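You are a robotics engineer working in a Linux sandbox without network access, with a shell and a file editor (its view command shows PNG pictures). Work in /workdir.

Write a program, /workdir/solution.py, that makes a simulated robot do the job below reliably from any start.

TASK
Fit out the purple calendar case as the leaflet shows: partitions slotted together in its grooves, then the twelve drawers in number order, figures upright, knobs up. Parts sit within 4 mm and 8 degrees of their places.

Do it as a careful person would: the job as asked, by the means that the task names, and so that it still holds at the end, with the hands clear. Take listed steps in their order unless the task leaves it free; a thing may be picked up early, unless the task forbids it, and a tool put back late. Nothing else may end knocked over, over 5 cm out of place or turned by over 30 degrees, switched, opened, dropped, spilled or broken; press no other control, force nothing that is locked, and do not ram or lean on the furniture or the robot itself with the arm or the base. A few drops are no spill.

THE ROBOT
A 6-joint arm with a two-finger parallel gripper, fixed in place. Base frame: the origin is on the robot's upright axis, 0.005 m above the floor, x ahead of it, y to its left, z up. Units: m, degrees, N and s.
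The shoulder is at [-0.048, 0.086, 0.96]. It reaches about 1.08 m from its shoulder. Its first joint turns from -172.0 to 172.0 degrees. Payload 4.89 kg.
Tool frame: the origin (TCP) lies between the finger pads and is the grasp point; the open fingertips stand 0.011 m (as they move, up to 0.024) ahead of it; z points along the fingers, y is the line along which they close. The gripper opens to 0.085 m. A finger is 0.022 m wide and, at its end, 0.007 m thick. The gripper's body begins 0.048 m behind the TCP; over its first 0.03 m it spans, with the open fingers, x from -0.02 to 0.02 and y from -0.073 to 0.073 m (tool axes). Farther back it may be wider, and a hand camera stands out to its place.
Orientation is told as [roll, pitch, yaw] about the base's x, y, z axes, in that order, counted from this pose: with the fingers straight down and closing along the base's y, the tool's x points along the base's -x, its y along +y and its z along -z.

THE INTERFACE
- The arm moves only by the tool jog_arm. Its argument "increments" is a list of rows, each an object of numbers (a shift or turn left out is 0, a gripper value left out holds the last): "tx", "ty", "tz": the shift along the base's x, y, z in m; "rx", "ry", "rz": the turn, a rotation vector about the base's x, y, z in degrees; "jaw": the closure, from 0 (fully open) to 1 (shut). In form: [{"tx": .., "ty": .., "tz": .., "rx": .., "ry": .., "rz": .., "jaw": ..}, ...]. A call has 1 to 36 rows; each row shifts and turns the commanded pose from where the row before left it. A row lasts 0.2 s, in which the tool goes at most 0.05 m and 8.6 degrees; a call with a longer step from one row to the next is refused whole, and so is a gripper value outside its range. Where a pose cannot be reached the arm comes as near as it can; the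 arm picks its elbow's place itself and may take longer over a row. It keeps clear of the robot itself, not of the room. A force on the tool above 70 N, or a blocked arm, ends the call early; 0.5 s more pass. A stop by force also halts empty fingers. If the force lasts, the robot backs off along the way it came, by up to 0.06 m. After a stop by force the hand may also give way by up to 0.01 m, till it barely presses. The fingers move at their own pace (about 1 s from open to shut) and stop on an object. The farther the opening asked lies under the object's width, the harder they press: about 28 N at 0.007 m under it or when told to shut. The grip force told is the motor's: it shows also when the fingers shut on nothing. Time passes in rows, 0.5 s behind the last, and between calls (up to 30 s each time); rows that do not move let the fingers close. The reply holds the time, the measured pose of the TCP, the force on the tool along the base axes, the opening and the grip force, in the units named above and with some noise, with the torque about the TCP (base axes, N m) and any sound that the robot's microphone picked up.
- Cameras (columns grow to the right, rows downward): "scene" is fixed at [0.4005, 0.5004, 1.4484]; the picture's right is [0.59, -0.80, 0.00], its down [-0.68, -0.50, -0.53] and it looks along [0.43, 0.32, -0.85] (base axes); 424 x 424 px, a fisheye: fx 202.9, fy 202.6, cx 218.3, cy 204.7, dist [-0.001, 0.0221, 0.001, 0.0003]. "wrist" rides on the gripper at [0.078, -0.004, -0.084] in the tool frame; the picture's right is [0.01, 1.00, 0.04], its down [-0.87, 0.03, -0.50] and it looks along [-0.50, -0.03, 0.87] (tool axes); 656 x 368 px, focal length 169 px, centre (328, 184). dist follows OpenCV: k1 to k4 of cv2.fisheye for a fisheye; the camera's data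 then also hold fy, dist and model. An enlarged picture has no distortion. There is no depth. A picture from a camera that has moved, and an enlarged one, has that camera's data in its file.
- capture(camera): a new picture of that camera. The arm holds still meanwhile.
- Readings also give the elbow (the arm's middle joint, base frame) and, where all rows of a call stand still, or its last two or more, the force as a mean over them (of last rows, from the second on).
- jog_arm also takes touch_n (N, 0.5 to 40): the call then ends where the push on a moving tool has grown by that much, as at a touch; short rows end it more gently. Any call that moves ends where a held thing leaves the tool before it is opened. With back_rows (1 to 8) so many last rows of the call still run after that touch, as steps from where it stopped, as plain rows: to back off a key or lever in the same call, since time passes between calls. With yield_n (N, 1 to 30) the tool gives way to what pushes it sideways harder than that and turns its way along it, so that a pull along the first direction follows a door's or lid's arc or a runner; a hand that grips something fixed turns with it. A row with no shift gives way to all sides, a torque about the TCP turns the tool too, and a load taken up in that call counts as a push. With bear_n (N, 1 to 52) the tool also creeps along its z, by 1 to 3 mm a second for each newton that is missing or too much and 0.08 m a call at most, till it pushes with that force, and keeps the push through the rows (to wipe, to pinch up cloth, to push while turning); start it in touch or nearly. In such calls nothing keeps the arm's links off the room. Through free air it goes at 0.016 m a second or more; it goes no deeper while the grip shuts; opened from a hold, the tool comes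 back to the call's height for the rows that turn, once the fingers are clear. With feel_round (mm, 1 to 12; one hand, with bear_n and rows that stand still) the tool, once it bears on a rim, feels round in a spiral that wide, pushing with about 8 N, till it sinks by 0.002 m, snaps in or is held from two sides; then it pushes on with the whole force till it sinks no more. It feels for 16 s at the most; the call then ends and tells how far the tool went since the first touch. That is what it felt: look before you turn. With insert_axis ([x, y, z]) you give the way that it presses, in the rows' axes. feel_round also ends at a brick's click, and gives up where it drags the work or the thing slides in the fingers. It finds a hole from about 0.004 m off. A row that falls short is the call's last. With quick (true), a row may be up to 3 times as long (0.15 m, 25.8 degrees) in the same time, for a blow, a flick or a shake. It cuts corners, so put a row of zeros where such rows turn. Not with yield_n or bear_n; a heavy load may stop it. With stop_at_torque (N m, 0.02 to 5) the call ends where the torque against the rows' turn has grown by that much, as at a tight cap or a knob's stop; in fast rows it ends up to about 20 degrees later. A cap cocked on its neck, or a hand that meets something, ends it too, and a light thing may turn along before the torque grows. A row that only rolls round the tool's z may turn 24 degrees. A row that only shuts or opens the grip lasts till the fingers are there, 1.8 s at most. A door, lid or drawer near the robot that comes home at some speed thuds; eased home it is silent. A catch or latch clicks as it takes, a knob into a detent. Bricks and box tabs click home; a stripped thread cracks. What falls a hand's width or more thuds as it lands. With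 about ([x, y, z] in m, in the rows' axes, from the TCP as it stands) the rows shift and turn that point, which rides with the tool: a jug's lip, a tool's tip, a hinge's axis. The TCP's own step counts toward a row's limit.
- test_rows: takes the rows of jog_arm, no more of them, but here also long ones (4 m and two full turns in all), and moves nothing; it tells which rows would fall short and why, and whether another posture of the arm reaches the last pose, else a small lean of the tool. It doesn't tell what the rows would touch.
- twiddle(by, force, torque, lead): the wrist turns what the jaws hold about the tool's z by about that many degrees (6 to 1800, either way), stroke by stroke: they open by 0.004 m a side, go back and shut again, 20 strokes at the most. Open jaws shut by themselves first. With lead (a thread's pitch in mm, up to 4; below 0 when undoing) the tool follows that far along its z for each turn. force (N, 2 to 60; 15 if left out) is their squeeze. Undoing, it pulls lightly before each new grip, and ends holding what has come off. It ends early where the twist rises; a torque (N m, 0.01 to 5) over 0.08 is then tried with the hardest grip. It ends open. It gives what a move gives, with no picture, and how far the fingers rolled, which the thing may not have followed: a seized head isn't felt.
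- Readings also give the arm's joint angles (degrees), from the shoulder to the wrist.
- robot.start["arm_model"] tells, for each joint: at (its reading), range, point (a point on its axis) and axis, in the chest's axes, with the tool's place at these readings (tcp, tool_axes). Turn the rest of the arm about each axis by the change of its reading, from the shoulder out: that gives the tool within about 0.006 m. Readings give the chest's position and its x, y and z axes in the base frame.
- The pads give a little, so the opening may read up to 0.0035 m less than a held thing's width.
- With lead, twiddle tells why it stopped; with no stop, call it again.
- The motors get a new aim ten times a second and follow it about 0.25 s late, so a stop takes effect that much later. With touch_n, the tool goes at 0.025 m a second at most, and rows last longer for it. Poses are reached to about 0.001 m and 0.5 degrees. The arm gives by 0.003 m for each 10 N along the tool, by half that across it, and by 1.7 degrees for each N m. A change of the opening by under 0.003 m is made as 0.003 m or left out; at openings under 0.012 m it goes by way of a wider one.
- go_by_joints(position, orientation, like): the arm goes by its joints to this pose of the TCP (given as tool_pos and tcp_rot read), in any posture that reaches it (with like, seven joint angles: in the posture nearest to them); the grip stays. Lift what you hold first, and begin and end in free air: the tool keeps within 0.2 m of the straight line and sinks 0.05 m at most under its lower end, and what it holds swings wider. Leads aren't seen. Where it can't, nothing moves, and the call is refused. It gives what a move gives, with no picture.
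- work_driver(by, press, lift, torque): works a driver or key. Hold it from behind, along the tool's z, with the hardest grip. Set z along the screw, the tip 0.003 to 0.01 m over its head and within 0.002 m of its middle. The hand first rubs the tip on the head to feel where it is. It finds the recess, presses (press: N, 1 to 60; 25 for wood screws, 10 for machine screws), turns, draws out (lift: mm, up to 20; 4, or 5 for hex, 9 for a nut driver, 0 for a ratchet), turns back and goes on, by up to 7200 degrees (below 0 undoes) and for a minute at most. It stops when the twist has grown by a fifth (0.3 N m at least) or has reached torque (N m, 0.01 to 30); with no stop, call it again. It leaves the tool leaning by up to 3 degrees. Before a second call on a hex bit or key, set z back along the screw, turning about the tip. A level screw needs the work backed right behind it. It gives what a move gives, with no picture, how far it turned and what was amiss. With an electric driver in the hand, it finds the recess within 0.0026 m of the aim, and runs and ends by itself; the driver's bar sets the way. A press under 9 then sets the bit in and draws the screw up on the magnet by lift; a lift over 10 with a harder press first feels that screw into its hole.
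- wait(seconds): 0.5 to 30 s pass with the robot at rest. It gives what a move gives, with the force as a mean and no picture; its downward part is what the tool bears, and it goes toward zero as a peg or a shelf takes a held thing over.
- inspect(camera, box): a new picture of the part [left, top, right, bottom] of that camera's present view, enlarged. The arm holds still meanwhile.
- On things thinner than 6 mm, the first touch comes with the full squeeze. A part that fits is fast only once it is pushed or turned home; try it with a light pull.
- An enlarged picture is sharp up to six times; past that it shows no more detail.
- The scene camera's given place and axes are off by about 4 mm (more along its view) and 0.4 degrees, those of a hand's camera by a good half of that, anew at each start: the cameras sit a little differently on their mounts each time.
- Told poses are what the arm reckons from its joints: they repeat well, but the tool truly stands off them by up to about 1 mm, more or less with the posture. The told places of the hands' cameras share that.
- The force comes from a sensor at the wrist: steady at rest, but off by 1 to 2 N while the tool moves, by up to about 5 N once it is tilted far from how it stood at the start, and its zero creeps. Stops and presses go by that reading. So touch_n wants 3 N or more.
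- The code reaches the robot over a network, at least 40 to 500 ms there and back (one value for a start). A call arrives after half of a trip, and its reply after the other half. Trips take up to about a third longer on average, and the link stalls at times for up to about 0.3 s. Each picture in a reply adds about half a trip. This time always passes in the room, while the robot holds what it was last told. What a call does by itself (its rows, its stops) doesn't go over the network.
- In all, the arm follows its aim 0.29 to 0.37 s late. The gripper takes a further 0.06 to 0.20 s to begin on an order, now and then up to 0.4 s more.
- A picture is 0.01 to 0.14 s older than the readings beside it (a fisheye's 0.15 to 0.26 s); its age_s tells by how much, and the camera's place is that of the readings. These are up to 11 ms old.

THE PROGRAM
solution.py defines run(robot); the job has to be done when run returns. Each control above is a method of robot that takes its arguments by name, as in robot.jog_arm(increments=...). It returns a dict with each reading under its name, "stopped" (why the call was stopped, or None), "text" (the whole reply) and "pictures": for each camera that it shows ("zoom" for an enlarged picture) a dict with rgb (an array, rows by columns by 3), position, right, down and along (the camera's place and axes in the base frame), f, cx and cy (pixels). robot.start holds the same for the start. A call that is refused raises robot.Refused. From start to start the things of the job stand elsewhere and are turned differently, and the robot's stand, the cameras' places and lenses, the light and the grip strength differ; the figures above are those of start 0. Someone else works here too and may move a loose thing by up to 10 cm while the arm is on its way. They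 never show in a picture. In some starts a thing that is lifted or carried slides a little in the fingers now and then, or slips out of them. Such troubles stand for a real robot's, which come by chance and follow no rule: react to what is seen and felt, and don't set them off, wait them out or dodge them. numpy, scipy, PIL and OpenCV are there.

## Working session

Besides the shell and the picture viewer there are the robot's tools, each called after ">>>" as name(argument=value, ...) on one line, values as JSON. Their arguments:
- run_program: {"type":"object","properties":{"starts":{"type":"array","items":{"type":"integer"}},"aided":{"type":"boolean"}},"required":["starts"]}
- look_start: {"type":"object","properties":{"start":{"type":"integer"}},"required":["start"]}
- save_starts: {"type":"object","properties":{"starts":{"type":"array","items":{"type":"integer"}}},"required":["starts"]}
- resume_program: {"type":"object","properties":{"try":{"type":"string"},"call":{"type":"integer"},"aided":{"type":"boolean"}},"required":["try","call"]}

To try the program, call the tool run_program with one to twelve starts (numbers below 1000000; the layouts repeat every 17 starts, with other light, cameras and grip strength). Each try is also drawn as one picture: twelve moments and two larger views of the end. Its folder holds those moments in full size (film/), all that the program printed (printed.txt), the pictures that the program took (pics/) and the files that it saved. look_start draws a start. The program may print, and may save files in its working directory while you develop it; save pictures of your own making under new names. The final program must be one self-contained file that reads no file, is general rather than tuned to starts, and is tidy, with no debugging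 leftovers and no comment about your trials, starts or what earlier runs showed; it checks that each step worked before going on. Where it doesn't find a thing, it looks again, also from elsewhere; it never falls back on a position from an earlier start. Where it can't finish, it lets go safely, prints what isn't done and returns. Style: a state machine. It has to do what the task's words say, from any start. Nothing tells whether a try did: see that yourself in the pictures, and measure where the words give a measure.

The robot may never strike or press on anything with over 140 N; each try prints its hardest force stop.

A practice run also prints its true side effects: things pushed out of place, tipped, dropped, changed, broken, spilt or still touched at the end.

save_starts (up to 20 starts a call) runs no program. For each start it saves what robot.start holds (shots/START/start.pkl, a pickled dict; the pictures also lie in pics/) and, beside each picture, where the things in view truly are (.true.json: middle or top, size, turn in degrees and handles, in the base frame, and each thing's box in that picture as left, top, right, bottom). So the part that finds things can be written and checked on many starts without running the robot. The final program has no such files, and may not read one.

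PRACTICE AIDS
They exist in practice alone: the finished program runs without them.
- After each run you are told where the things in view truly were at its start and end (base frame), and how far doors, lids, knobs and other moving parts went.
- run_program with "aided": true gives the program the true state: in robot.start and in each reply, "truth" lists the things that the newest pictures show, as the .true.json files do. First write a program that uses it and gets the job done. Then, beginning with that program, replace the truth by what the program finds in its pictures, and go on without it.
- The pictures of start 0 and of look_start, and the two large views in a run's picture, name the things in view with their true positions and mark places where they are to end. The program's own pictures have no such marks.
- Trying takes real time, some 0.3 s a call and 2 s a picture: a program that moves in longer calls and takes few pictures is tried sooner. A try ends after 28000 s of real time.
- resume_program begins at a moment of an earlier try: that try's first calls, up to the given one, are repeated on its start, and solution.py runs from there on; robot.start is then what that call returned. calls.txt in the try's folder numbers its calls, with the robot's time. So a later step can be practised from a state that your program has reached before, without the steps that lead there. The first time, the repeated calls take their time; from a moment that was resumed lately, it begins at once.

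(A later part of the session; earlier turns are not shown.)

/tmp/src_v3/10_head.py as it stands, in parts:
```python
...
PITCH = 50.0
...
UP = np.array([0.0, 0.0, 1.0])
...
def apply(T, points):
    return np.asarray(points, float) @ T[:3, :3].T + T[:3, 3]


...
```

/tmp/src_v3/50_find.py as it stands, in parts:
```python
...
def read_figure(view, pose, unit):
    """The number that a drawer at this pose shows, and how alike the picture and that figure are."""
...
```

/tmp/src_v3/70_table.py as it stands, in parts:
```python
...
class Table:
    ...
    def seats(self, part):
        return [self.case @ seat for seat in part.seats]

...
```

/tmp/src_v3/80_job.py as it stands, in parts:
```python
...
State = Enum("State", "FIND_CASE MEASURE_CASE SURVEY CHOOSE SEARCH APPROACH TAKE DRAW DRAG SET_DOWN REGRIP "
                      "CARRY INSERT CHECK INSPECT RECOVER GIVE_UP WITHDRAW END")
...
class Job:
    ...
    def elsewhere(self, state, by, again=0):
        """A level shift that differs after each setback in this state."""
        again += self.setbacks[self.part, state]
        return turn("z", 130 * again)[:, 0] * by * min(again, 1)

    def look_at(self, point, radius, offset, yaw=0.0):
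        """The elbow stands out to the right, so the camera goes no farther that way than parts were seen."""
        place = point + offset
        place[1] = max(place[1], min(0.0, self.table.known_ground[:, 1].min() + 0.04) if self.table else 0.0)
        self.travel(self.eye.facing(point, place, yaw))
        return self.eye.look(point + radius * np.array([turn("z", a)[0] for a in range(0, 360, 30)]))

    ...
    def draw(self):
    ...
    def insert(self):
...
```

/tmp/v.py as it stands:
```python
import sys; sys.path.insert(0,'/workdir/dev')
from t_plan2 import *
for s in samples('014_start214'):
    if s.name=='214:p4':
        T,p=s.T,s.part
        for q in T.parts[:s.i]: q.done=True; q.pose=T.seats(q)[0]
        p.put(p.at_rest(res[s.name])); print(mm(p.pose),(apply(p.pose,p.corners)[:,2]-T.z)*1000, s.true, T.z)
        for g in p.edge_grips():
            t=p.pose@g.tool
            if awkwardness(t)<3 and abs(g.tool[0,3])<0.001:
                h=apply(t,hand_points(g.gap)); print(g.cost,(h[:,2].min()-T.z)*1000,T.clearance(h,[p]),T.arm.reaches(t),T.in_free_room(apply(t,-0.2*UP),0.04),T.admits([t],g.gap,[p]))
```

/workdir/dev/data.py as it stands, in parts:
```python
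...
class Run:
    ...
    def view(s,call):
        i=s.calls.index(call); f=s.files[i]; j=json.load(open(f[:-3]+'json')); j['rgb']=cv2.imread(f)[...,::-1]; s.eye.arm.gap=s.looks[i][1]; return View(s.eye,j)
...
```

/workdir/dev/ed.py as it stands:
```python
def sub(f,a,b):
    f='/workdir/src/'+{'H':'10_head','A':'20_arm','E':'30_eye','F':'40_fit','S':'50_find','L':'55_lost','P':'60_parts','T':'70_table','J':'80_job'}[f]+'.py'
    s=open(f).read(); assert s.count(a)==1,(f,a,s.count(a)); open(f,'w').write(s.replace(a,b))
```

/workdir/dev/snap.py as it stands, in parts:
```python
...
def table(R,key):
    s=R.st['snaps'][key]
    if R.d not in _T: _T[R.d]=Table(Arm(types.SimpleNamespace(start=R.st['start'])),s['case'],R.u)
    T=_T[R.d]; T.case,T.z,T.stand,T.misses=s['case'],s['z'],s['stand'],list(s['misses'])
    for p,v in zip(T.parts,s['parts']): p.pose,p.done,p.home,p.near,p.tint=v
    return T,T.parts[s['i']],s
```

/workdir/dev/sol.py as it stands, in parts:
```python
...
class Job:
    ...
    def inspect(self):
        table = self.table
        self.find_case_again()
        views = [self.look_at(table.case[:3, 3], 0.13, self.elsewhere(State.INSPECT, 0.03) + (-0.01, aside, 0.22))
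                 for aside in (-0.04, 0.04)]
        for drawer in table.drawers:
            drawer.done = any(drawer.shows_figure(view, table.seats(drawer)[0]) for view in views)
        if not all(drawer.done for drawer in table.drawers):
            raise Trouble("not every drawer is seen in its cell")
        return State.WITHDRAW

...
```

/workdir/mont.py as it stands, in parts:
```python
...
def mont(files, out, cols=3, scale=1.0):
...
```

View /workdir/runs/019_start243/film.png

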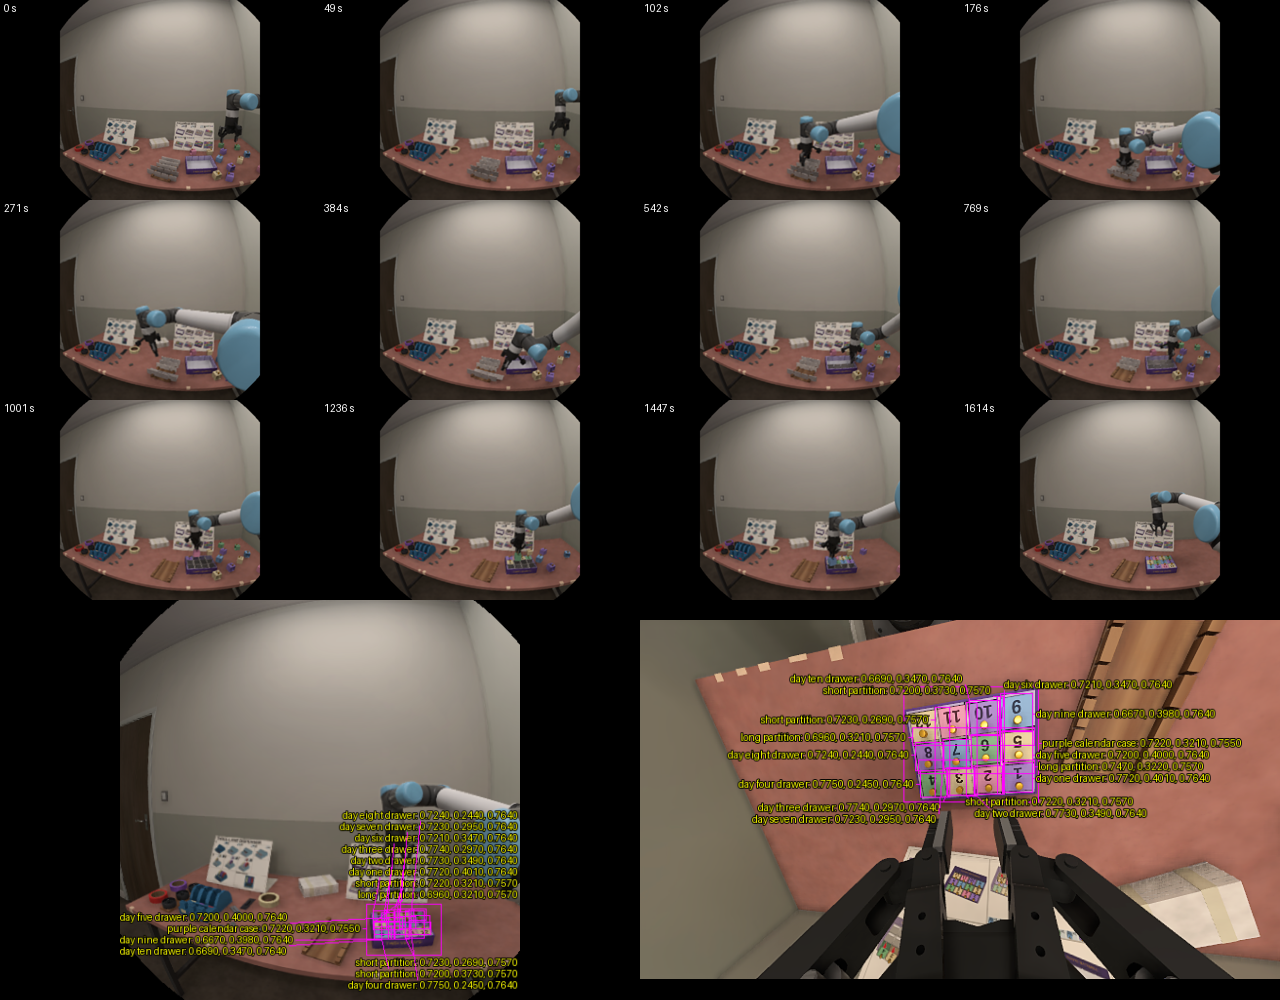

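```bash
cd /workdir && cat src/60_parts*; python3 dev/story.py 019_start242 2>/dev/null | tail -5; grep -n "INSPECT" runs/019_start242/printed.txt | head; cat dev/v.py dev/snap.py
```

```text
# ---------------------------------------------------------------- the parts

# A way to take a part, in the part's frame: the tool's pose once it holds the part, the opening to come
# with, the width that the fingers should then find, how unsafe it is, whether the part can be seated by
# it, the poses that the open fingers go through if they have to lift an edge before they shut, and how
# much farther they go to feel for what the part lies on.
Grip = namedtuple("Grip", "tool gap width cost firm scoop feel", defaults=(False, (), 0.0))


def tips_at(point, axes, gap=0.0):
    return frame(point, axes) @ frame((0, 0, -tip_length(gap)))


def way_of(grip, pose):
    """The poses that the open fingers go through to take a part at this pose."""
    return pose @ np.array(grip.scoop or [grip.tool])


def backed_off(tool, by=0.025):
    return tool @ frame((0, 0, -by))


def is_upright(pose):
    return lean(pose) < 0.5


def turned_about(point, axes):
    return frame(point, axes) @ frame(-np.asarray(point))


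def tint(colours):
    shade = np.log(colours + 5)
    return shade - shade.mean(-1, keepdims=True)


class Part:
    """A part's frame lies in the middle of its top. Its seats are given in the case's frame.

    Each kind tells from how high it is looked at before it is taken (standoff), how much room it wants on a
    rest (elbow_room), and from what lean it may go straight to its seat (greatest_lean)."""

    def __init__(self, name, size, outline, seats, unit):
        self.name, self.seats, self.unit = name, seats, unit
        self.size = np.array([*size, DEPTH]) * unit
        self.centre = -UP * self.size / 2
        self.outline = scaled(outline, unit)
        self.boxes = [box_corners(-self.size / 2, self.size / 2) + self.centre]
        self.skin, self.normals = box_skin(self.size / 2)
        self.pose = None        # None while it is lost
        self.home = None        # where it was first seen
        self.near = None        # where to look for it
        self.lain = []          # the rests on which it has been laid
        self.tint = None
        self.done = False

    @property
    def corners(self):
        return np.vstack(self.boxes)

    def put(self, pose):
        self.pose, self.near = self.at_rest(pose), apply(pose, self.centre)
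        self.home = self.near if self.home is None else self.home

    def tints(self, views, pose):
        """The tints on the faces that the part would turn to the camera at this pose."""
        found = []
        for view in views:
            colours, shown = view.colours(apply(pose, self.skin))
            found.append(tint(colours[shown & ((view.seen_from(pose, self.skin) * self.normals).sum(1) > 0.25)]))
        return np.vstack(found)

    def grips_at(self, table, pose):
        return self.grips

    def learn_tint(self, views):
        tints = [] if self.pose is None else self.tints(views, self.pose)
        self.tint = np.median(tints, axis=0) if len(tints) else None

    def recognise(self, views, guess):
        """Fits the part's box, turns it the way that its marks show, and tells how like the part it looks."""
        outline = box_outline(self.size / 2, np.int32(self.size / 0.004 + 1))
        fit = fit_pose(views, outline, guess, [0.004] * 3 + [4] * 3, [0.003, 0.002, 0.001])
        tints = self.tints(views, fit.pose)
        if fit.quality < 0.6 or len(tints) < 50:
            return Fit(fit.pose, 0.0)
        alike = np.abs(tints - (np.median(tints, axis=0) if self.tint is None else self.tint)).max(1) < 0.1
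        poses = [fit.pose @ turned_about(self.centre, axes) for axes in self.symmetries]
        pose = max(poses, key=lambda T: self.marks(views, T) + 0.05 * T[2, 2])
        quality = fit.quality * contrast(views, outline, fit.pose) * alike.mean() + self.marks(views, pose) / 3
        return Fit(fit_pose(views, self.outline, pose, [0.002] * 3 + [2] * 3, [0.002, 0.001]).pose, quality)


class Partition(Part):
    standoff = 0.045
    elbow_room = -0.001
    greatest_lean = 1
    symmetries = np.eye(3), turn("x", 180)

    def __init__(self, length, offset, unit):
        seat = flat(0, offset * unit, 0, 0) if length == LONG else flat(offset * unit, 0, 0, 90)
        super().__init__("a long partition" if length == LONG else "a short partition", (length, BOARD),
                         partition_outline(length), [seat, seat @ flat(0, 0, 0, 180)], unit)
        self.length = length
        self.pressing_points = np.outer((-1, 1), ((length - PITCH) / 2 * unit, 0, 0))
        self.grips = [*self.face_grips(), *self.scooping_grips(), *self.edge_grips()]

    def face_grips(self):
        """By its faces, from the top edge; best near the middle, beside the slot."""
        for yaw, tilt in product((0, 180), range(-25, 41, 5)):
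            axes = hand_axes(yaw, (0, tilt))
            best = 0.015 * np.sign(axes[0, 0]) * (self.length == LONG)
            for x, depth in product(either_way(self.size[0] / 2 - 0.01, 0.015), (0.018, 0.01)):
                firm = depth > 0.015 and abs(x - best) < (0.001 if self.length == LONG else 0.035)
                if firm or tilt % 20 == 0:
                    cost = max(0, -0.2 * tilt) + 400 * abs(x - best) + 25 * (depth < 0.015)
                    yield Grip(tips_at((x, 0, -depth), axes), 0.022 if firm else 0.016, self.size[1], cost, firm)

    def scooping_grips(self):
        """The same for a board that leans or lies: one finger goes under the top edge and raises it."""
        gap = 0.028
        for x, yaw, tilt, side, rise in product(either_way(0.03, 0.015), (0, 180), (-20, 0, 20), (-1, 1), (20, 33, 45)):
            tool, scoop = tips_at((x, 0, -0.018), hand_axes(yaw, (0, tilt))), []
            for roll, short in (-6, 0.005), (rise / 3, 0.003), (rise - 12, -0.001):
                top = turned_about(2 * self.centre, turn("x", side * roll))[:3, 3]
                scoop.append(frame(top, turn("x", side * rise)) @ frame((0, side * (self.size[1] - gap) / 2, short)) @ tool)
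            yield Grip(tool, gap, self.size[1], 15 + (rise / 16) ** 4 + 400 * abs(x) + abs(tilt) / 2, False, scoop)

    def edge_grips(self):
        """Across its height, for a board that lies."""
        for x, yaw, side, tilt in product(either_way(self.size[0] / 2 - 0.02, 0.012), (0, 180), (-90, 90), (-20, 0, 20)):
            tips = x, 0, 0.011 * np.sin(np.radians(abs(tilt))) - 0.001
            tool = frame(self.centre, turn("x", side)) @ tips_at(tips, hand_axes(yaw, (0, tilt)), self.size[2])
            yield Grip(tool, self.size[2] + 0.011, self.size[2], 300 * abs(x) + abs(tilt), feel=0.0045)

    def lies_well(self, table, pose, margin=0.0):
        """Whether it lies with room under its top edge, and is borne at its foot even if it is pushed that way."""
        room = list(product(either_way(0.014, 0.002), (-0.005, 0.005), 0.004 + either_way(0.014, 0.002)))
        along, beside, foot = either_way(self.size[0] / 2 - 0.004 - margin, 0.002), 0.012 + margin, -self.size[2]
        rows = [(along[side * along > beside], foot - past) for side in (-1, 1) for past in (0, 0.015 + 2 * margin)]
        rows.append((along[np.abs(along) < 0.03], foot / 2 + 0.002))
        borne = [table.touching(apply(pose, np.outer(x, (1, 0, 0)) + z * UP) - 0.004 * UP, self, 0).any() for x, z in rows]
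        return all(borne) and table.clearance(apply(pose, room), [self]) > margin

    def grips_at(self, table, pose):
        can_scoop = lean(pose) < 75 or self.lies_well(table, pose)
        return [grip for grip in self.grips if can_scoop or not grip.scoop]

    def rests(self, table):
        """Places on the case's rim to take it anew from: standing across a corner, else lying with its top free."""
        upright, lying = [], []
        for signs, yaw, back in product(box_corners((-1, -1), (1, 1)), (30, 45, 60), (0, 180)):
            middle = (CASE_HALF - CASE_WALL - PITCH * turn("z", yaw)[:2, 0]) * signs * self.unit
            upright.append(table.case @ flat(*middle, self.size[2], back - yaw * signs.prod()))
        ground = np.array(list(product(either_way(1, 0.025), repeat=2))) * CASE_HALF * self.unit
        for yaw, aside in product(range(0, 360, 15), either_way(0.06, 0.01)):
            x, y = (ground @ turn("z", yaw)[:2, :2]).T
            for out in [y[np.abs(x - aside) < 0.018].max() + 0.0135] + [0.03, 0.06] * int(yaw % 90 == aside == 0):
                pose = table.case @ flat(0, 0, self.size[1] / 2, yaw) @ frame((aside, out, 0), turn("x", -90))
                if self.lies_well(table, pose, 0.002):
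                    lying += [pose, pose @ flat(0, 0, 0, 180)]
        return upright, lying

    def marks(self, views, pose):
        """How well its slots show."""
        top, faces = (-4 if self.length == LONG else 20 - DEPTH), ((0, 1, 0), (0, -1, 0))
        sides = [edge((x + side, 0, top), (x + side, 0, top - 16), 8, faces)
                 for x in slots_of(self.length) for side in (-0.6 * BOARD, 0.6 * BOARD)]
        return contrast(views, scaled(np.vstack(sides), self.unit), pose)

    def at_rest(self, pose):
        """A board that only leans a little in its slot is taken as upright over its foot; one nearly flat, as flat."""
        if abs(pose[2, 1]) > 0.998 and abs(pose[2, 0]) < 0.02:
            return turned_about(apply(pose, self.centre), spin(swing(pose[:3, 1], UP * pose[2, 1]))) @ pose
        if lean(pose) > 8 or abs(pose[2, 0]) > 0.025:
            return pose
        return flat(*apply(pose, 1.4 * self.centre)[:2], pose[2, 3], heading(pose))

    def refit(self, view, pose):
        """Seen edge on, the top shows the board's place along and across it, and its heading."""
        if not is_upright(pose):
            return fit_pose([view], self.outline, pose, [0.0003] * 3 + [0.2] * 3, [0.002, 0.001])
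        top = self.outline[self.outline[:, 2] == 0]
        pose = best_pose([view], top, pose, 2.0, y=either_way(0.008, 0.0004), rz=either_way(4, 0.4))
        pose = best_pose([view], top, pose, 2.0, x=either_way(0.006, 0.0003))
        return fit_pose([view], top, pose, [0.002, 0.001, 0.0003, 0.01, 0.01, 1], [0.001, 0.0005])

    def refit_held(self, view, pose):
        top = self.outline[self.outline[:, 2] == 0]
        top[:, 6:9] = 0
        return fit_pose([view], top, pose, [1e-6, 0.001, 1e-6, 0.001, 0.001, 1], [0.001, 0.0005])

    def overlooking_grip(self, like, eye):
        """A firm grip, the same way round as this one, with which the board ends just past the camera."""
        side = np.sign(like.tool[0, 0])
        x = side * (self.size[0] / 2 - eye.mount[0, 3] - 0.004)
        return Grip(tips_at((x, 0, -0.018), hand_axes(90 + 90 * side)), 0.022, self.size[1], 0, True)

    def slide_seen(self, eye, pose):
        """How far along its length the held board is off this pose, by where its top's colour ends for good."""
        side = np.sign(pose[:3, 0] @ eye.arm.pose[:3, 0])
        beyond = np.arange(-0.04, 0.025, 0.0001)
        line = apply(pose, np.outer(side * (self.size[0] / 2 + beyond), (1, 0, 0)))
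        colours, shown = eye.look(line).colours(line)
        shade = np.pad(cv2.GaussianBlur(np.log(colours[shown] + 12), (1, 7), 0), ((50, 50), (0, 0)), "edge")
        change = np.min([np.linalg.norm(np.roll(shade, -after, 0) - np.roll(shade, before, 0), axis=1)[50:-50]
                         for before, after in ((6, 6), (6, 50), (50, 6))], axis=0)
        if change.max() < 0.1:
            return side * beyond[shown][-1]
        first = np.argmax(change > max(0.1, change.max() / 4))
        return side * beyond[shown][first + change[first:first + 14].argmax()]


class Drawer(Part):
    standoff = 0.02
    elbow_room = 0.008
    greatest_lean = 70
    symmetries = Rotation.create_group("O").as_matrix()

    def __init__(self, number, unit):
        row, column = divmod(number - 1, 4)
        seat = frame(np.array([column - 1.5, 1 - row, 0]) * PITCH * unit)
        super().__init__(f"drawer {number}", (DRAWER, DRAWER), drawer_outline(), [seat], unit)
        self.number = number
        self.knob = np.array([0, KNOB_AT, 0.6 * KNOB_HEIGHT]) * unit
        self.pressing_points = np.array([[0, KNOB_AT, KNOB_HEIGHT]]) * unit
        self.boxes.append(box_corners((-KNOB_RADIUS, KNOB_AT - KNOB_RADIUS, 0),
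                                      (KNOB_RADIUS, KNOB_AT + KNOB_RADIUS, KNOB_HEIGHT)) * unit)
        self.grips = [*self.knob_grips(), *self.body_grips()]

    def knob_grips(self):
        """By its knob, from any side."""
        for yaw, tilt in product(range(0, 360, 15), (-90, -75, -60, -50, -40, -30, -20, -10, 0, 15, 30, 40, 50, 75, 90)):
            tool = tips_at((0, self.knob[1], 0.002 + 0.011 * np.sin(np.radians(abs(tilt)))), hand_axes(yaw, (0, tilt)))
            if box_distance(apply(tool, hand_points(0.034)), np.eye(4), self.boxes[0]) > 0:
                yield Grip(tool, 0.034, 2 * KNOB_RADIUS * self.unit, abs(tilt) / 10, -30 <= tilt <= 15)

    def body_grips(self):
        """Across its body, clear of the knob."""
        for axis, around, yaw in product(range(3), range(0, 360, 15), (0, 180)):
            closing = np.eye(3)[axis]
            axes = spin(closing * around) @ spin(swing(np.eye(3)[1], closing)) @ hand_axes(yaw)
            tool = tips_at(self.centre - 0.007 * axes[:, 2], axes, self.size[axis])
            if axis != 2 or axes[1, 2] > 0.4:
                yield Grip(tool, self.size[axis] + 0.016, self.size[axis], (30, 50, 40)[axis])

    def rests(self, table):
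        """Places to take it anew from, where drawers have stood: upright, else on a side."""
        places = [flat(*drawer.home[:2], table.z, yaw) for drawer in table.drawers if drawer.home is not None
                  for yaw in range(0, 360, 30)]
        sides = [frame(UP * self.size[0] / 2, turn("zx", (roll, 90))) @ frame(-self.centre) for roll in (0, 90, 180, 270)]
        return [raised(place, self.size[2]) for place in places], [place @ side for place in places[::2] for side in sides]

    def marks(self, views, pose):
        """How well its knob and its figure show; below zero where they are missed."""
        gold = [0.0]
        for view in views:
            sight = self.knob + np.outer(np.arange(0, 0.06, 0.002), view.seen_from(pose, self.knob))
            colours, shown = view.colours(apply(pose, self.knob + box_corners([-0.002] * 3, [0.002] * 3)))
            if shown.all() and box_distance(sight, np.eye(4), self.boxes[0]) > 0.001:
                gold.append(np.clip(np.median(-1.5 * tint(colours)[:, 2]) - 0.6, -0.2, 0.4))
        if max(gold) == 0:
            return sum(gold) / len(views)
        number, likeness = max((read_figure(view, pose, self.unit) for view in views), key=lambda read: read[1])
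        return max(gold) + np.mean(gold) + (likeness > 0.65) * (0.5 if number == self.number else 0.0)

    def shows_figure(self, view, pose):
        number, likeness = read_figure(view, pose, self.unit)
        return number == self.number and likeness > 0.55

    def at_rest(self, pose):
        return pose if lean(pose) > 2 else flat(*pose[:3, 3], heading(pose))

    def refit(self, view, pose):
        if not is_upright(pose):
            return fit_pose([view], self.outline, pose, [0.001] * 3 + [0.5] * 3, [0.002, 0.001, 0.0005])
        shifts = either_way(0.008, 0.001)
        pose = best_pose([view], self.outline, pose, 3.0, x=shifts, y=shifts, rz=either_way(6, 2))
        return fit_pose([view], self.outline, pose, [0.005, 0.005, 0.002, 0.01, 0.01, 3], [0.002, 0.002, 0.001, 0.0005])

    def refit_held(self, view, pose):
        """Its knob can only slide along the pads, tip between them and spin."""
        knob = flat(*self.knob, heading(inverse(pose) @ view.tool))
        outline = moved(inverse(knob), self.outline)
        guesses = [best_pose([view], outline, pose @ knob, 1.5, x=either_way(0.003, 0.0005), z=[z],
                             ry=either_way(10, 1), rz=either_way(3, 1.5)) for z in np.arange(0, -0.01, -0.0015)]
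        fit = max((fit_pose([view], outline, guess, [0.002, 0.0003, 0.001, 0.5, 2, 2], [0.0008, 0.0005])
                   for guess in [pose @ knob, *guesses]), key=lambda f: f.quality - 15 * distance(f.pose, pose @ knob))
        return Fit(fit.pose @ inverse(knob), fit.quality)
 !INSP532 ck538
 !INSP545 ck551
 !INSP558 ck564
 !INSP571 ck577
 !INSP584 GIVEUP
226:INSPECT: not every drawer is seen in its cell
251:INSPECT: not every drawer is seen in its cell
276:INSPECT: not every drawer is seen in its cell
302:INSPECT: not every drawer is seen in its cell
327:INSPECT: not every drawer is seen in its cell
352:INSPECT: not every drawer is seen in its cell
377:INSPECT: not every drawer is seen in its cell
402:INSPECT: not every drawer is seen in its cell
427:INSPECT: not every drawer is seen in its cell
452:INSPECT: not every drawer is seen in its cell
import sys; sys.path.insert(0,'/workdir/dev')
from data import *
ims=[]
for a in sys.argv[1:]:
    pat,cs=a.split(':'); R=Run(pat.replace('_','*'))
    for c in cs.split(','):
        c=max(k for k in R.calls if k<=int(c)); im=draw(R.view(c)); cv2.putText(im,'%s %d'%(pat,c),(4,16),0,0.55,(0,255,255),1); ims.append(im)
mont(ims,'/tmp/m.png',3 if len(ims)>4 else 2,0.8 if len(ims)>4 else 1)
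import sys; sys.path.insert(0,'/workdir/dev')
from data import *
_T={}
def table(R,key):
    s=R.st['snaps'][key]
    if R.d not in _T: _T[R.d]=Table(Arm(types.SimpleNamespace(start=R.st['start'])),s['case'],R.u)
    T=_T[R.d]; T.case,T.z,T.stand,T.misses=s['case'],s['z'],s['stand'],list(s['misses'])
    for p,v in zip(T.parts,s['parts']): p.pose,p.done,p.home,p.near,p.tint=v
    return T,T.parts[s['i']],s
```

```bash
cd /workdir && grep -n "def read_figure" -B32 -A22 src/50_find.py; cat > /tmp/i1.py <<'E'
import sys; sys.path.insert(0,'/workdir/dev')
from snap import *
for name in sys.argv[1:]:
    R=Run(name)
    keys=[k for k in R.st['snaps'] if 'INSP' in str(k[1]).upper()]
    for key in keys[:2]:
        T,p,s=table(R,key) if R.st['snaps'][key]['i'] is not None else (None,None,None)
        print(name,key)
E
python3 - <<'E'
import sys; sys.path.insert(0,'/workdir/dev')
from snap import *
R=Run('019*242'); print(list(R.st['snaps'])[-12:]); print(sorted(R.calls)[-12:])
E
cat dev/data.py | head -60
```

```text
70-    spread = [0.02] * 3 + [5, 0.05] + [0.002] * 3 + [0.25] * 3 + [0.0002] * 3 * len(views)
71-    x, quality = fit_outline(views, scaled(case_outline(), unit), place, spread, [0.008, 0.005, 0.003, 0.0015, 0.001])
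72-    return Fit(guess @ flat(*x[:4]), quality), unit * (1 + x[4]), nudge(x[5:11])
73-
74-
75-def has_label(view, case, unit):
76-    """Whether the case's front wall bears the golden lettering; None if the wall is hidden."""
77-    wall = case @ frame(np.array([0, -CASE_HALF[1], -LABEL_AT]) * unit, turn("x", 90))
78-    colours, shown = view.plan(wall, (60 * unit, 18 * unit), unit)
79-    gold = np.log((colours[..., 1] + 5) / (colours[..., 2] + 5))
80-    margins, band = np.r_[2:8, -8:-2], np.r_[13:24]
81-    clear = shown.all(0) & purple(colours[2:8].mean(0)) & purple(colours[-8:-2].mean(0))
82-    if clear.mean() < 0.25:
83-        return None
84-    return np.median((gold[band].mean(0) - gold[margins].mean(0))[clear]) > 0.12
85-
86-
87-def detail(image):
88-    return cv2.GaussianBlur(image, (0, 0), 0.7) - cv2.GaussianBlur(image, (0, 0), 2.5)
89-
90-
91-@cache
92-def figure(number):
93-    """A drawer's figure, dark on light, at one pixel a unit."""
94-    canvas = np.ones((23 * 8, 35 * 8), np.float32)
95-    for place, digit in enumerate(str(number)):
96-        points = np.array([[int(c, 16) for c in point] for point in STROKES[int(digit)].split()])
97-        middle = 17.5 + (place - (len(str(number)) - 1) / 2) * DIGIT_PITCH, 11.5
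98-        cv2.polylines(canvas, [np.int32(((points - (4, 7.5)) * (1.05, 1) + middle) * 8)], False, 0, 25)
99-    return detail(cv2.GaussianBlur(cv2.resize(canvas, (35, 23), interpolation=cv2.INTER_AREA), (0, 0), 1.1))
100-
101-
102:def read_figure(view, pose, unit):
103-    """The number that a drawer at this pose shows, and how alike the picture and that figure are."""
104-    colours, shown = view.plan(pose @ frame((0, FIGURE_AT * unit, 0)), (20 * unit, 14 * unit), unit)
105-    if shown.mean() < 0.9 or unit_vector(view.pose[:3, 3] - pose[:3, 3]) @ pose[:3, 2] < 0.3:
106-        return None, 0.0
107-    face = detail(colours.sum(2))
108-    likeness = [cv2.matchTemplate(face, figure(n), cv2.TM_CCOEFF_NORMED).max() for n in range(1, 13)]
109-    return 1 + int(np.argmax(likeness)), max(likeness)
110-
111-
112-def has_knob(view, pose, unit):
113-    """Whether the face at this pose has an even border, and a golden knob over its figure."""
114-    edges = drawer_outline()[:, :3]
115-    places = edges[edges[:, 2] == 0] * 0.85, box_corners((-3, KNOB_AT - 3, 10), (3, KNOB_AT + 3, KNOB_HEIGHT))
116-    border, knob = (np.log(colours[shown] + 5) for colours, shown in (view.colours(apply(pose, p * unit)) for p in places))
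117-    if len(border) < 20 or len(knob) < 3:
118-        return False
119-    face = np.median(border, axis=0)
120-    tint = np.median(knob, axis=0) - face
121-    return np.mean(np.abs(border - face).max(1) < 0.2) > 0.78 and tint[0] - tint[2] > 0.25
122-
123-
124-def sight_drawers(view, centre, radius, unit):
[(558, 'recover'), (558, 'choose'), (558, 'check'), (564, 'choose'), (564, 'inspect'), (571, 'recover'), (571, 'choose'), (571, 'check'), (577, 'choose'), (577, 'inspect'), (584, 'give_up'), (584, 'withdraw')]
[559, 561, 566, 567, 569, 571, 572, 574, 579, 580, 582, 584]
import sys,glob,pickle,types
sys.path[:0]=['/workdir','/workdir/dev']
from sol import *
import sol
from mont import mont
np.set_printoptions(suppress=True,linewidth=200,precision=2)
def mm(T): return np.r_[T[:3,3]*1000,spin_of(T[:3,:3])]
STARTS=[102,105,107,108,109,110,112,113,115,118]
def load(s,run='010'):
    log,m,tr=pickle.load(open(f'/workdir/runs/{run}_start{s}/log.pkl','rb'))
    eye=types.SimpleNamespace(mount=m,correction=np.eye(4)); out={}
    for tag,d in log:
        v=View.__new__(View); v.__dict__.update(d); v.eye=eye; v.image=v.image.astype(np.float32); out.setdefault(tag,[]).append(v)
    return out,eye,tr
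def bgr(im): return np.ascontiguousarray(np.clip(im,0,255).astype(np.uint8)[...,::-1])
import json,os
class Run:
    def __init__(s,pat):
        s.d=glob.glob('/workdir/runs/'+pat)[0]; s.st=pickle.load(open(s.d+'/state.pkl','rb')); s.u=s.st['unit']; s.case=s.st['case']
        s.eye=types.SimpleNamespace(mount=s.st['mount'],correction=s.st['correction'],arm=types.SimpleNamespace(gap=0))
        s.files=sorted(glob.glob(s.d+'/pics/*_zoom.png'),key=lambda f:int(os.path.basename(f).split('_')[0])); s.looks=s.st['looks']; s.calls=[l[0] for l in s.looks]
    def view(s,call):
        i=s.calls.index(call); f=s.files[i]; j=json.load(open(f[:-3]+'json')); j['rgb']=cv2.imread(f)[...,::-1]; s.eye.arm.gap=s.looks[i][1]; return View(s.eye,j)
    def between(s,a,b): return [s.view(c) for c in s.calls if a<c<=b]
def draw(v,*items,mask=True):
    im=bgr(v.image)
    if mask: cv2.drawContours(im,cv2.findContours(1-v.open,cv2.RETR_LIST,cv2.CHAIN_APPROX_SIMPLE)[0],-1,(0,255,0),1)
    for (o,P),c in zip(items,[(0,0,255),(255,255,0),(0,255,255),(255,0,255)]*9):
        at,_,_,sh=traced(v,inverse(v.pose)@P,o)
        for p in at[sh]: cv2.circle(im,tuple(np.round(p*4).astype(int).tolist()),5,c,-1,cv2.LINE_AA,2)
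    return im
```

```bash
cd /workdir && cat > /tmp/i1.py <<'E'
import sys; sys.path.insert(0,'/workdir/dev')
from snap import *
ims=[]
for name in ['019*242','019*246','019*240']:
    R=Run(name)
    keys=[k for k in R.st['snaps'] if k[1]=='check']
    T,p,s=table(R,keys[-1])
    key=[k for k in R.st['snaps'] if k[1]=='inspect'][0]
    cs=[c for c in R.calls if c>key[0]][:4]
    for c in cs[2:]:
        v=R.view(c)
        print(name,c,[(read_figure(v,T.seats(d)[0],R.u)[0],round(float(read_figure(v,T.seats(d)[0],R.u)[1]),2)) for d in T.drawers])
        ims.append(draw(v))
mont(ims,'/tmp/m.png',2,1)
E
python3 /tmp/i1.py
```

```text
019*242 464 [(None, 0.0), (2, 0.88), (3, 0.9), (4, 0.7), (None, 0.0), (6, 0.86), (7, 0.9), (8, 0.9), (9, 0.84), (10, 0.83), (11, 0.81), (12, 0.85)]
019*242 466 [(1, 0.87), (2, 0.91), (3, 0.89), (4, 0.68), (None, 0.0), (6, 0.87), (7, 0.88), (8, 0.92), (9, 0.87), (10, 0.84), (11, 0.86), (12, 0.85)]
019*246 479 [(None, 0.0), (2, 0.89), (3, 0.88), (4, 0.69), (5, 0.86), (6, 0.88), (7, 0.89), (8, 0.85), (9, 0.88), (10, 0.83), (11, 0.84), (12, 0.87)]
019*246 481 [(None, 0.0), (2, 0.9), (3, 0.86), (4, 0.7), (5, 0.85), (6, 0.86), (7, 0.91), (8, 0.86), (9, 0.87), (10, 0.84), (11, 0.85), (12, 0.85)]
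019*240 482 [(None, 0.0), (2, 0.93), (3, 0.88), (4, 0.69), (None, 0.0), (6, 0.85), (7, 0.91), (8, 0.89), (9, 0.87), (10, 0.85), (11, 0.86), (12, 0.86)]
019*240 484 [(None, 0.0), (2, 0.92), (3, 0.89), (4, 0.69), (None, 0.0), (6, 0.86), (7, 0.92), (8, 0.89), (9, 0.89), (10, 0.87), (11, 0.86), (12, 0.87)]
```

View /tmp/m.png

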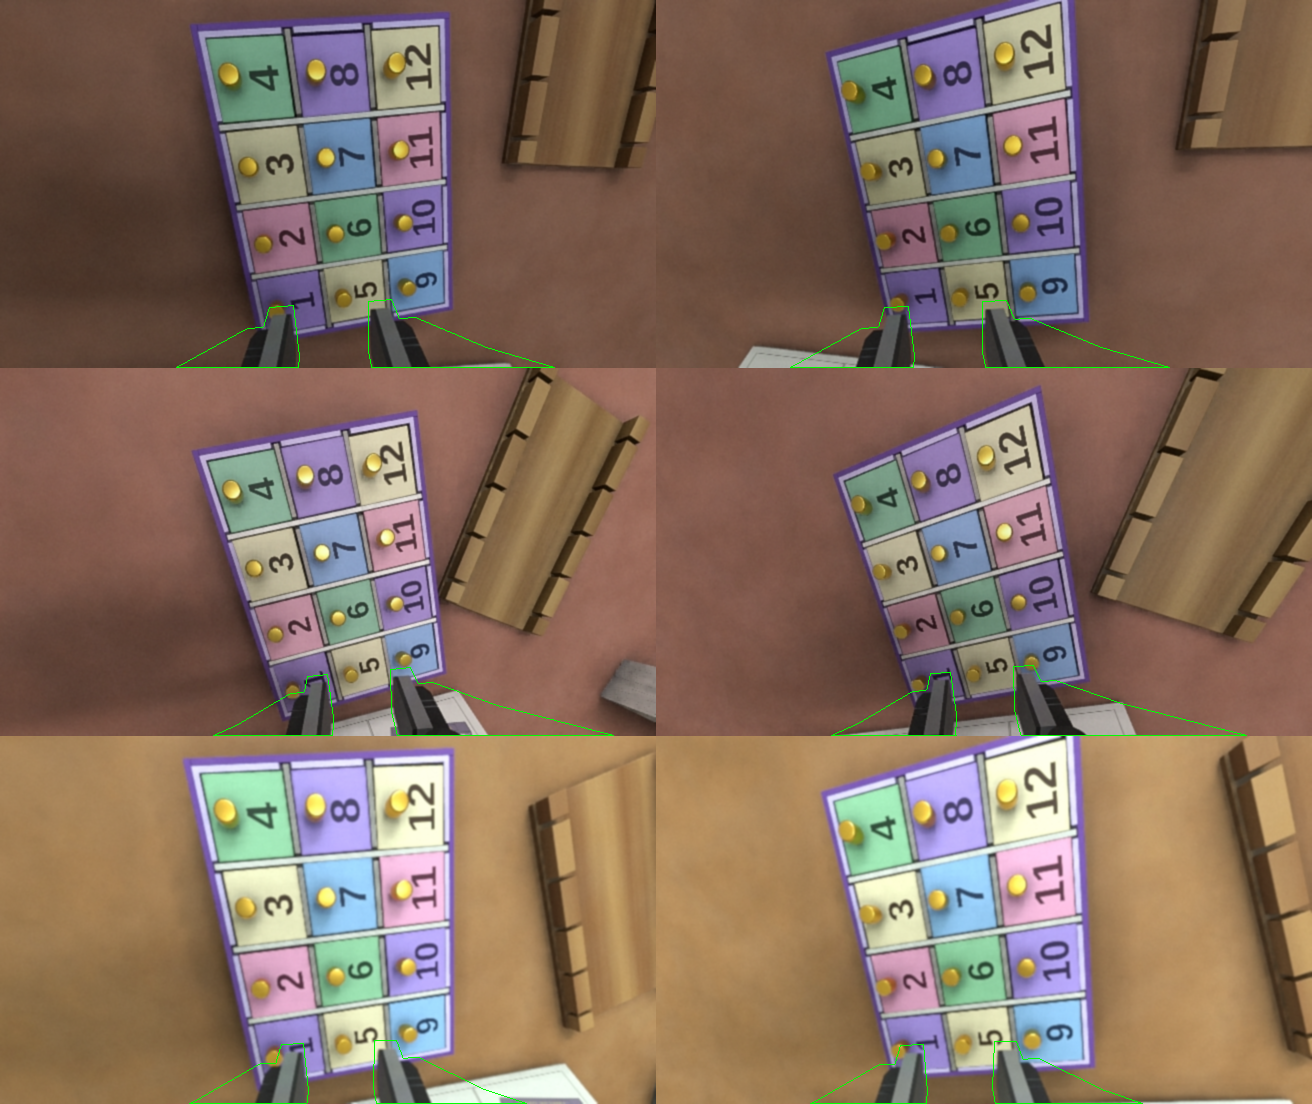

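```bash
cd /workdir && python3 - <<'E'
import sys; sys.path.insert(0,'dev')
from ed import *
sub('J','''        views = [self.look_at(table.case[:3, 3], 0.13, self.elsewhere(State.INSPECT, 0.03) + (-0.01, aside, 0.22))
                 for aside in (-0.04, 0.04)]
''','''        halves = apply(table.case, np.outer((-1, 1), (PITCH * table.unit, 0, 0)))
        views = [self.look_at(half, 0.1, self.elsewhere(State.INSPECT, 0.03) + 0.23 * UP) for half in halves]
''')
E
cat src/10_head* src/20_arm*
```

```text
"""Fits out the calendar case: two long partitions, three short ones, then drawers 1 to 12."""
from collections import Counter, namedtuple
from enum import Enum
from functools import cache
from itertools import combinations, permutations, product

import cv2
import numpy as np
from scipy.spatial.transform import Rotation

# The kit's proportions, in units of a fiftieth of the cell pitch. The unit's length is measured.
UNITS = np.arange(0.88, 1.19, 0.025) / 1000
PITCH = 50.0
CASE_HALF = np.array([105.3, 80.3])
CASE_WALL = 3.75
CASE_LINER = 3.05
CASE_HEIGHT = 47.0
LABEL_AT = 24.5
DEPTH = 42.7
BOARD = 3.0
LONG, SHORT = 201.8, 151.7
DRAWER, DRAWER_WALL, DRAWER_FRONT = 44.75, 1.8, 2.8
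KNOB_AT, KNOB_RADIUS, KNOB_HEIGHT = 12.0, 6.0, 14.2
FIGURE_AT, DIGIT_PITCH = -7.4, 13.6
STAND_BASE = 5.8
STAND = [((-64, -106, 0), (64, 106, STAND_BASE)), ((-64, -106, 0), (-49, 106, 21)), ((49, -106, 0), (64, 106, 21))]

# The digits 0 to 9 as pen strokes; each point is a column and a row, in hexadecimal.
STROKES = ("4f 7e 8a 85 71 40 11 05 0a 1e 4f", "1c 4f 5f 50 10 80", "0c 2f 6f 8d 8a 13 00 80",
           "0c 2f 6f 8d 8a 68 38 68 86 82 60 20 03", "60 6f 05 04 94", "7f 1f 18 3a 6a 87 83 60 20 03",
           "7d 6f 3f 1d 09 05 11 30 60 83 87 69 39 06", "0f 8f 59 33 30",
           "38 0a 0d 2f 6f 8d 8a 58 38 06 02 20 60 82 86 58", "12 20 50 72 86 8a 7e 5f 2f 0c 08 26 56 89")

# The hand, in metres.
FULL_GAP = 0.085
TIP = 0.024
DOWN = np.diag([-1.0, 1.0, -1.0])
UP = np.array([0.0, 0.0, 1.0])

# Costs from which a way to move a part counts as awkward, and a grip as risky.
AWKWARD, RISKY = 28, 60


# ---------------------------------------------------------------- frames

def frame(position=(0, 0, 0), axes=None):
    T = np.eye(4)
    T[:3, 3] = position
    if axes is not None:
        T[:3, :3] = axes
    return T


def turn(axes, degrees):
    return Rotation.from_euler(axes, degrees, degrees=True).as_matrix()


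def spin(vector):
    """Rotation matrix of a rotation vector in degrees."""
    return cv2.Rodrigues(np.radians(np.asarray(vector, float)))[0]


def spin_of(axes):
    return Rotation.from_matrix(axes).as_rotvec(degrees=True)


def swing(a, b):
    """The shortest rotation vector that turns direction a into direction b."""
    pivot = np.cross(a, b)
    return unit_vector(pivot) * np.degrees(np.arctan2(np.linalg.norm(pivot), a @ b))


def nudge(x):
    return frame(x[:3], spin(x[3:6]))


def enlarged(share):
    return np.diag([1 + share] * 3 + [1])


def inverse(T):
    return np.linalg.inv(T)


def apply(T, points):
    return np.asarray(points, float) @ T[:3, :3].T + T[:3, 3]


def raised(T, height):
    return frame(UP * height) @ T


def at_height(T, z):
    return raised(T, z - T[2, 3])


def heading(T):
    return np.degrees(np.arctan2(T[1, 0], T[0, 0]))


def lean(T):
    """Angle between a frame's z and the vertical."""
    return np.degrees(np.arccos(np.clip(T[2, 2], -1, 1)))


def flat(x, y, z, yaw):
    return frame((x, y, z), turn("z", yaw))


def wrap(degrees, period=360.0):
    return (degrees + period / 2) % period - period / 2


def unit_vector(v):
    return v / (np.linalg.norm(v, axis=-1, keepdims=True) + 1e-12)


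def distance(A, B):
    return np.linalg.norm(A[:3, 3] - B[:3, 3])


def angle(A, B):
    return np.linalg.norm(spin_of(A[:3, :3] @ B[:3, :3].T))


def either_way(limit, step):
    count = int(round(limit / step))
    return np.arange(-count, count + 1) * step


def hand_axes(yaw, tilt=(0.0, 0.0)):
    """The tool's axes: fingers down, tilted by a level rotation vector, then turned by yaw."""
    return turn("z", yaw) @ spin([tilt[0], tilt[1], 0]) @ DOWN


def yaw_and_tilt(axes):
    tilt = swing(-UP, axes[:, 2])
    yaw = heading(spin(-tilt) @ axes @ DOWN)
    return yaw, (tilt @ turn("z", yaw))[:2]


def box_corners(low, high):
    return np.array(list(product(*zip(low, high))), float)


def box_skin(half):
    """Points on the faces of a box that hangs below the origin, and the faces' normals there."""
    points, normals = [], []
    for normal in np.vstack([np.eye(3), -np.eye(3)]):
        face = list(product(*([n * h] if n else either_way(max(h - 0.006, 0), 0.006) for n, h in zip(normal, half))))
        points, normals = points + face, normals + [normal] * len(face)
    return np.array(points) - UP * half, np.array(normals)


def beyond_box(points, pose, corners):
    """How far the points lie outside a box, along each of its axes."""
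    return np.abs(apply(inverse(pose), points) - corners.mean(0)) - np.ptp(corners, axis=0) / 2


def box_distance(points, pose, corners):
    """How near the points come to a box; below zero inside it."""
    return beyond_box(points, pose, corners).max(1).min(initial=1.0)


def depth_among(point, points):
    """How far a point lies inside the others' hull, seen from above."""
    return cv2.pointPolygonTest(cv2.convexHull(np.float32(points[:, :2])), point[:2].tolist(), True)


class Trouble(Exception):
    """A step didn't work out."""
# ---------------------------------------------------------------- the arm

# The length that the arm has to spare, whether it is folded too tightly, its first and last joints'
# angles, and the two ends of the wrist's first joint.
Posture = namedtuple("Posture", "spare cramped first last wrist")


class Arm:
    """Moves the tool to poses, and knows which poses can be reached."""

    def __init__(self, robot):
        self.robot = robot
        self.reading = robot.start
        self.aim = self.pose
        model = robot.start["arm_model"]
        point, across = np.array(model["point"]), np.array(model["axis"][1])

        def in_plane(v):
            return np.linalg.norm(v - across * (v @ across))

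        self.pivot = point[0] + robot.start["chest position"]
        self.span = in_plane(point[3] - point[1]) + in_plane(point[4] - point[3])
        self.side_step = (point[5] - point[0]) @ across
        self.wrist_link = abs((point[6] - point[5]) @ model["axis"][5])
        self.hand_link = abs((model["tcp"] - point[5]) @ model["axis"][6])

    @property
    def pose(self):
        return frame(self.reading["tool_pos"], turn("xyz", self.reading["tcp_rot"]) @ DOWN)

    @property
    def gap(self):
        return self.reading["finger_gap"]

    def inward(self, point):
        return unit_vector((self.pivot - point) * (1, 1, 0))

    def posture(self, T):
        wrist = T[:3, 3] - self.hand_link * T[:3, 2] - self.pivot
        radius = max(np.hypot(wrist[0], wrist[1]), 0.2)
        first = np.arctan2(wrist[1], wrist[0]) - np.arcsin(self.side_step / radius)
        across = np.array([-np.sin(first), np.cos(first), 0])
        link = np.cross(across, T[:3, 2])
        forearm = wrist + self.wrist_link * unit_vector(link) - self.side_step * across
        last = np.arctan2(np.cross(link, T[:3, 0]) @ T[:3, 2], link @ T[:3, 0])
        cramped = radius < 0.3 or np.linalg.norm(forearm) < 0.22 or np.linalg.norm(link) < 0.35
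        return Posture(self.span - np.linalg.norm(forearm), cramped, np.degrees(first), np.degrees(last),
                       self.pivot + forearm + np.outer((self.side_step, 0), across))

    def reaches(self, *poses, spare=0.006):
        return all(p.spare >= spare and not p.cramped and abs(p.last) < 166 for p in map(self.posture, poses))

    def way(self, start, goal, step=0.04):
        """Poses from start to goal, eased at both ends, kept in reach, turning as the last joint allows."""
        ends = []
        for T in (start, goal):
            yaw, tilt = yaw_and_tilt(T[:3, :3])
            posture = self.posture(T)
            ends.append(np.r_[T[:3, 3], posture.first - posture.last + wrap(yaw - posture.first + posture.last), tilt])
        change = ends[1] - ends[0]
        steps = max(np.linalg.norm(change[:3]) / step, (abs(change[3]) + np.linalg.norm(change[4:])) / 8.0)
        pace = np.ones(1) if steps < 0.4 else np.r_[0.35, 0.7, np.ones(max(0, int(steps - 1.1))), 0.7, 0.35]
        values = ends[0] + np.outer(np.cumsum(pace) / pace.sum(), change)
        poses = [frame(v[:3], hand_axes(v[3], v[4:])) for v in values]
        return [frame(self.inward(T[:3, 3]) * max(0.0, 0.003 - self.posture(T).spare)) @ T for T in poses]

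    def jog(self, rows, **options):
        self.reading = self.robot.jog_arm(increments=rows, **options)
        return self.reading["stopped"]

    def follow(self, goals, step, **options):
        """Goes through the goals in turn. Returns why it stopped short, or None."""
        poses, rows = [self.aim], []
        for goal in goals:
            poses += self.way(poses[-1], goal, step)
        for a, b in zip(poses, poses[1:] + poses[-1:]):
            pieces = 1 + int(distance(a, b) / 0.048)
            values = np.r_[b[:3, 3] - a[:3, 3], spin_of(b[:3, :3] @ a[:3, :3].T)] / pieces
            rows += [dict(zip(("tx", "ty", "tz", "rx", "ry", "rz"), values.tolist()))] * pieces
        for first in range(0, len(rows), 36):
            stopped = self.jog(rows[first:first + 36], **options)
            if stopped:
                break
        arrived = distance(self.pose, poses[-1]) < 0.0035 and angle(self.pose, poses[-1]) < 2
        self.aim = poses[-1] if arrived and not stopped else self.pose
        return stopped

    def move(self, *goals, step=0.04):
        stopped = self.follow(goals, step)
        if stopped:
            raise Trouble(stopped)

    def probe(self, goal, force=4, step=0.005):
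        """Moves slowly toward the goal. Returns whether something stopped it."""
        return bool(self.follow([goal], step, touch_n=force))

    def settle(self, goal):
        """Takes up the joints' play at the goal, till the pose that is read agrees with it."""
        for _ in range(4):
            error = goal[:3, 3] - self.pose[:3, 3]
            if np.linalg.norm(error[:2]) < 0.0004 and abs(error[2]) < 0.001:
                break
            self.move(frame(0.7 * error) @ self.aim)

    def set_gap(self, gap):
        self.jog([{"jaw": float(np.clip(1 - gap / FULL_GAP, 0, 1))}])
```

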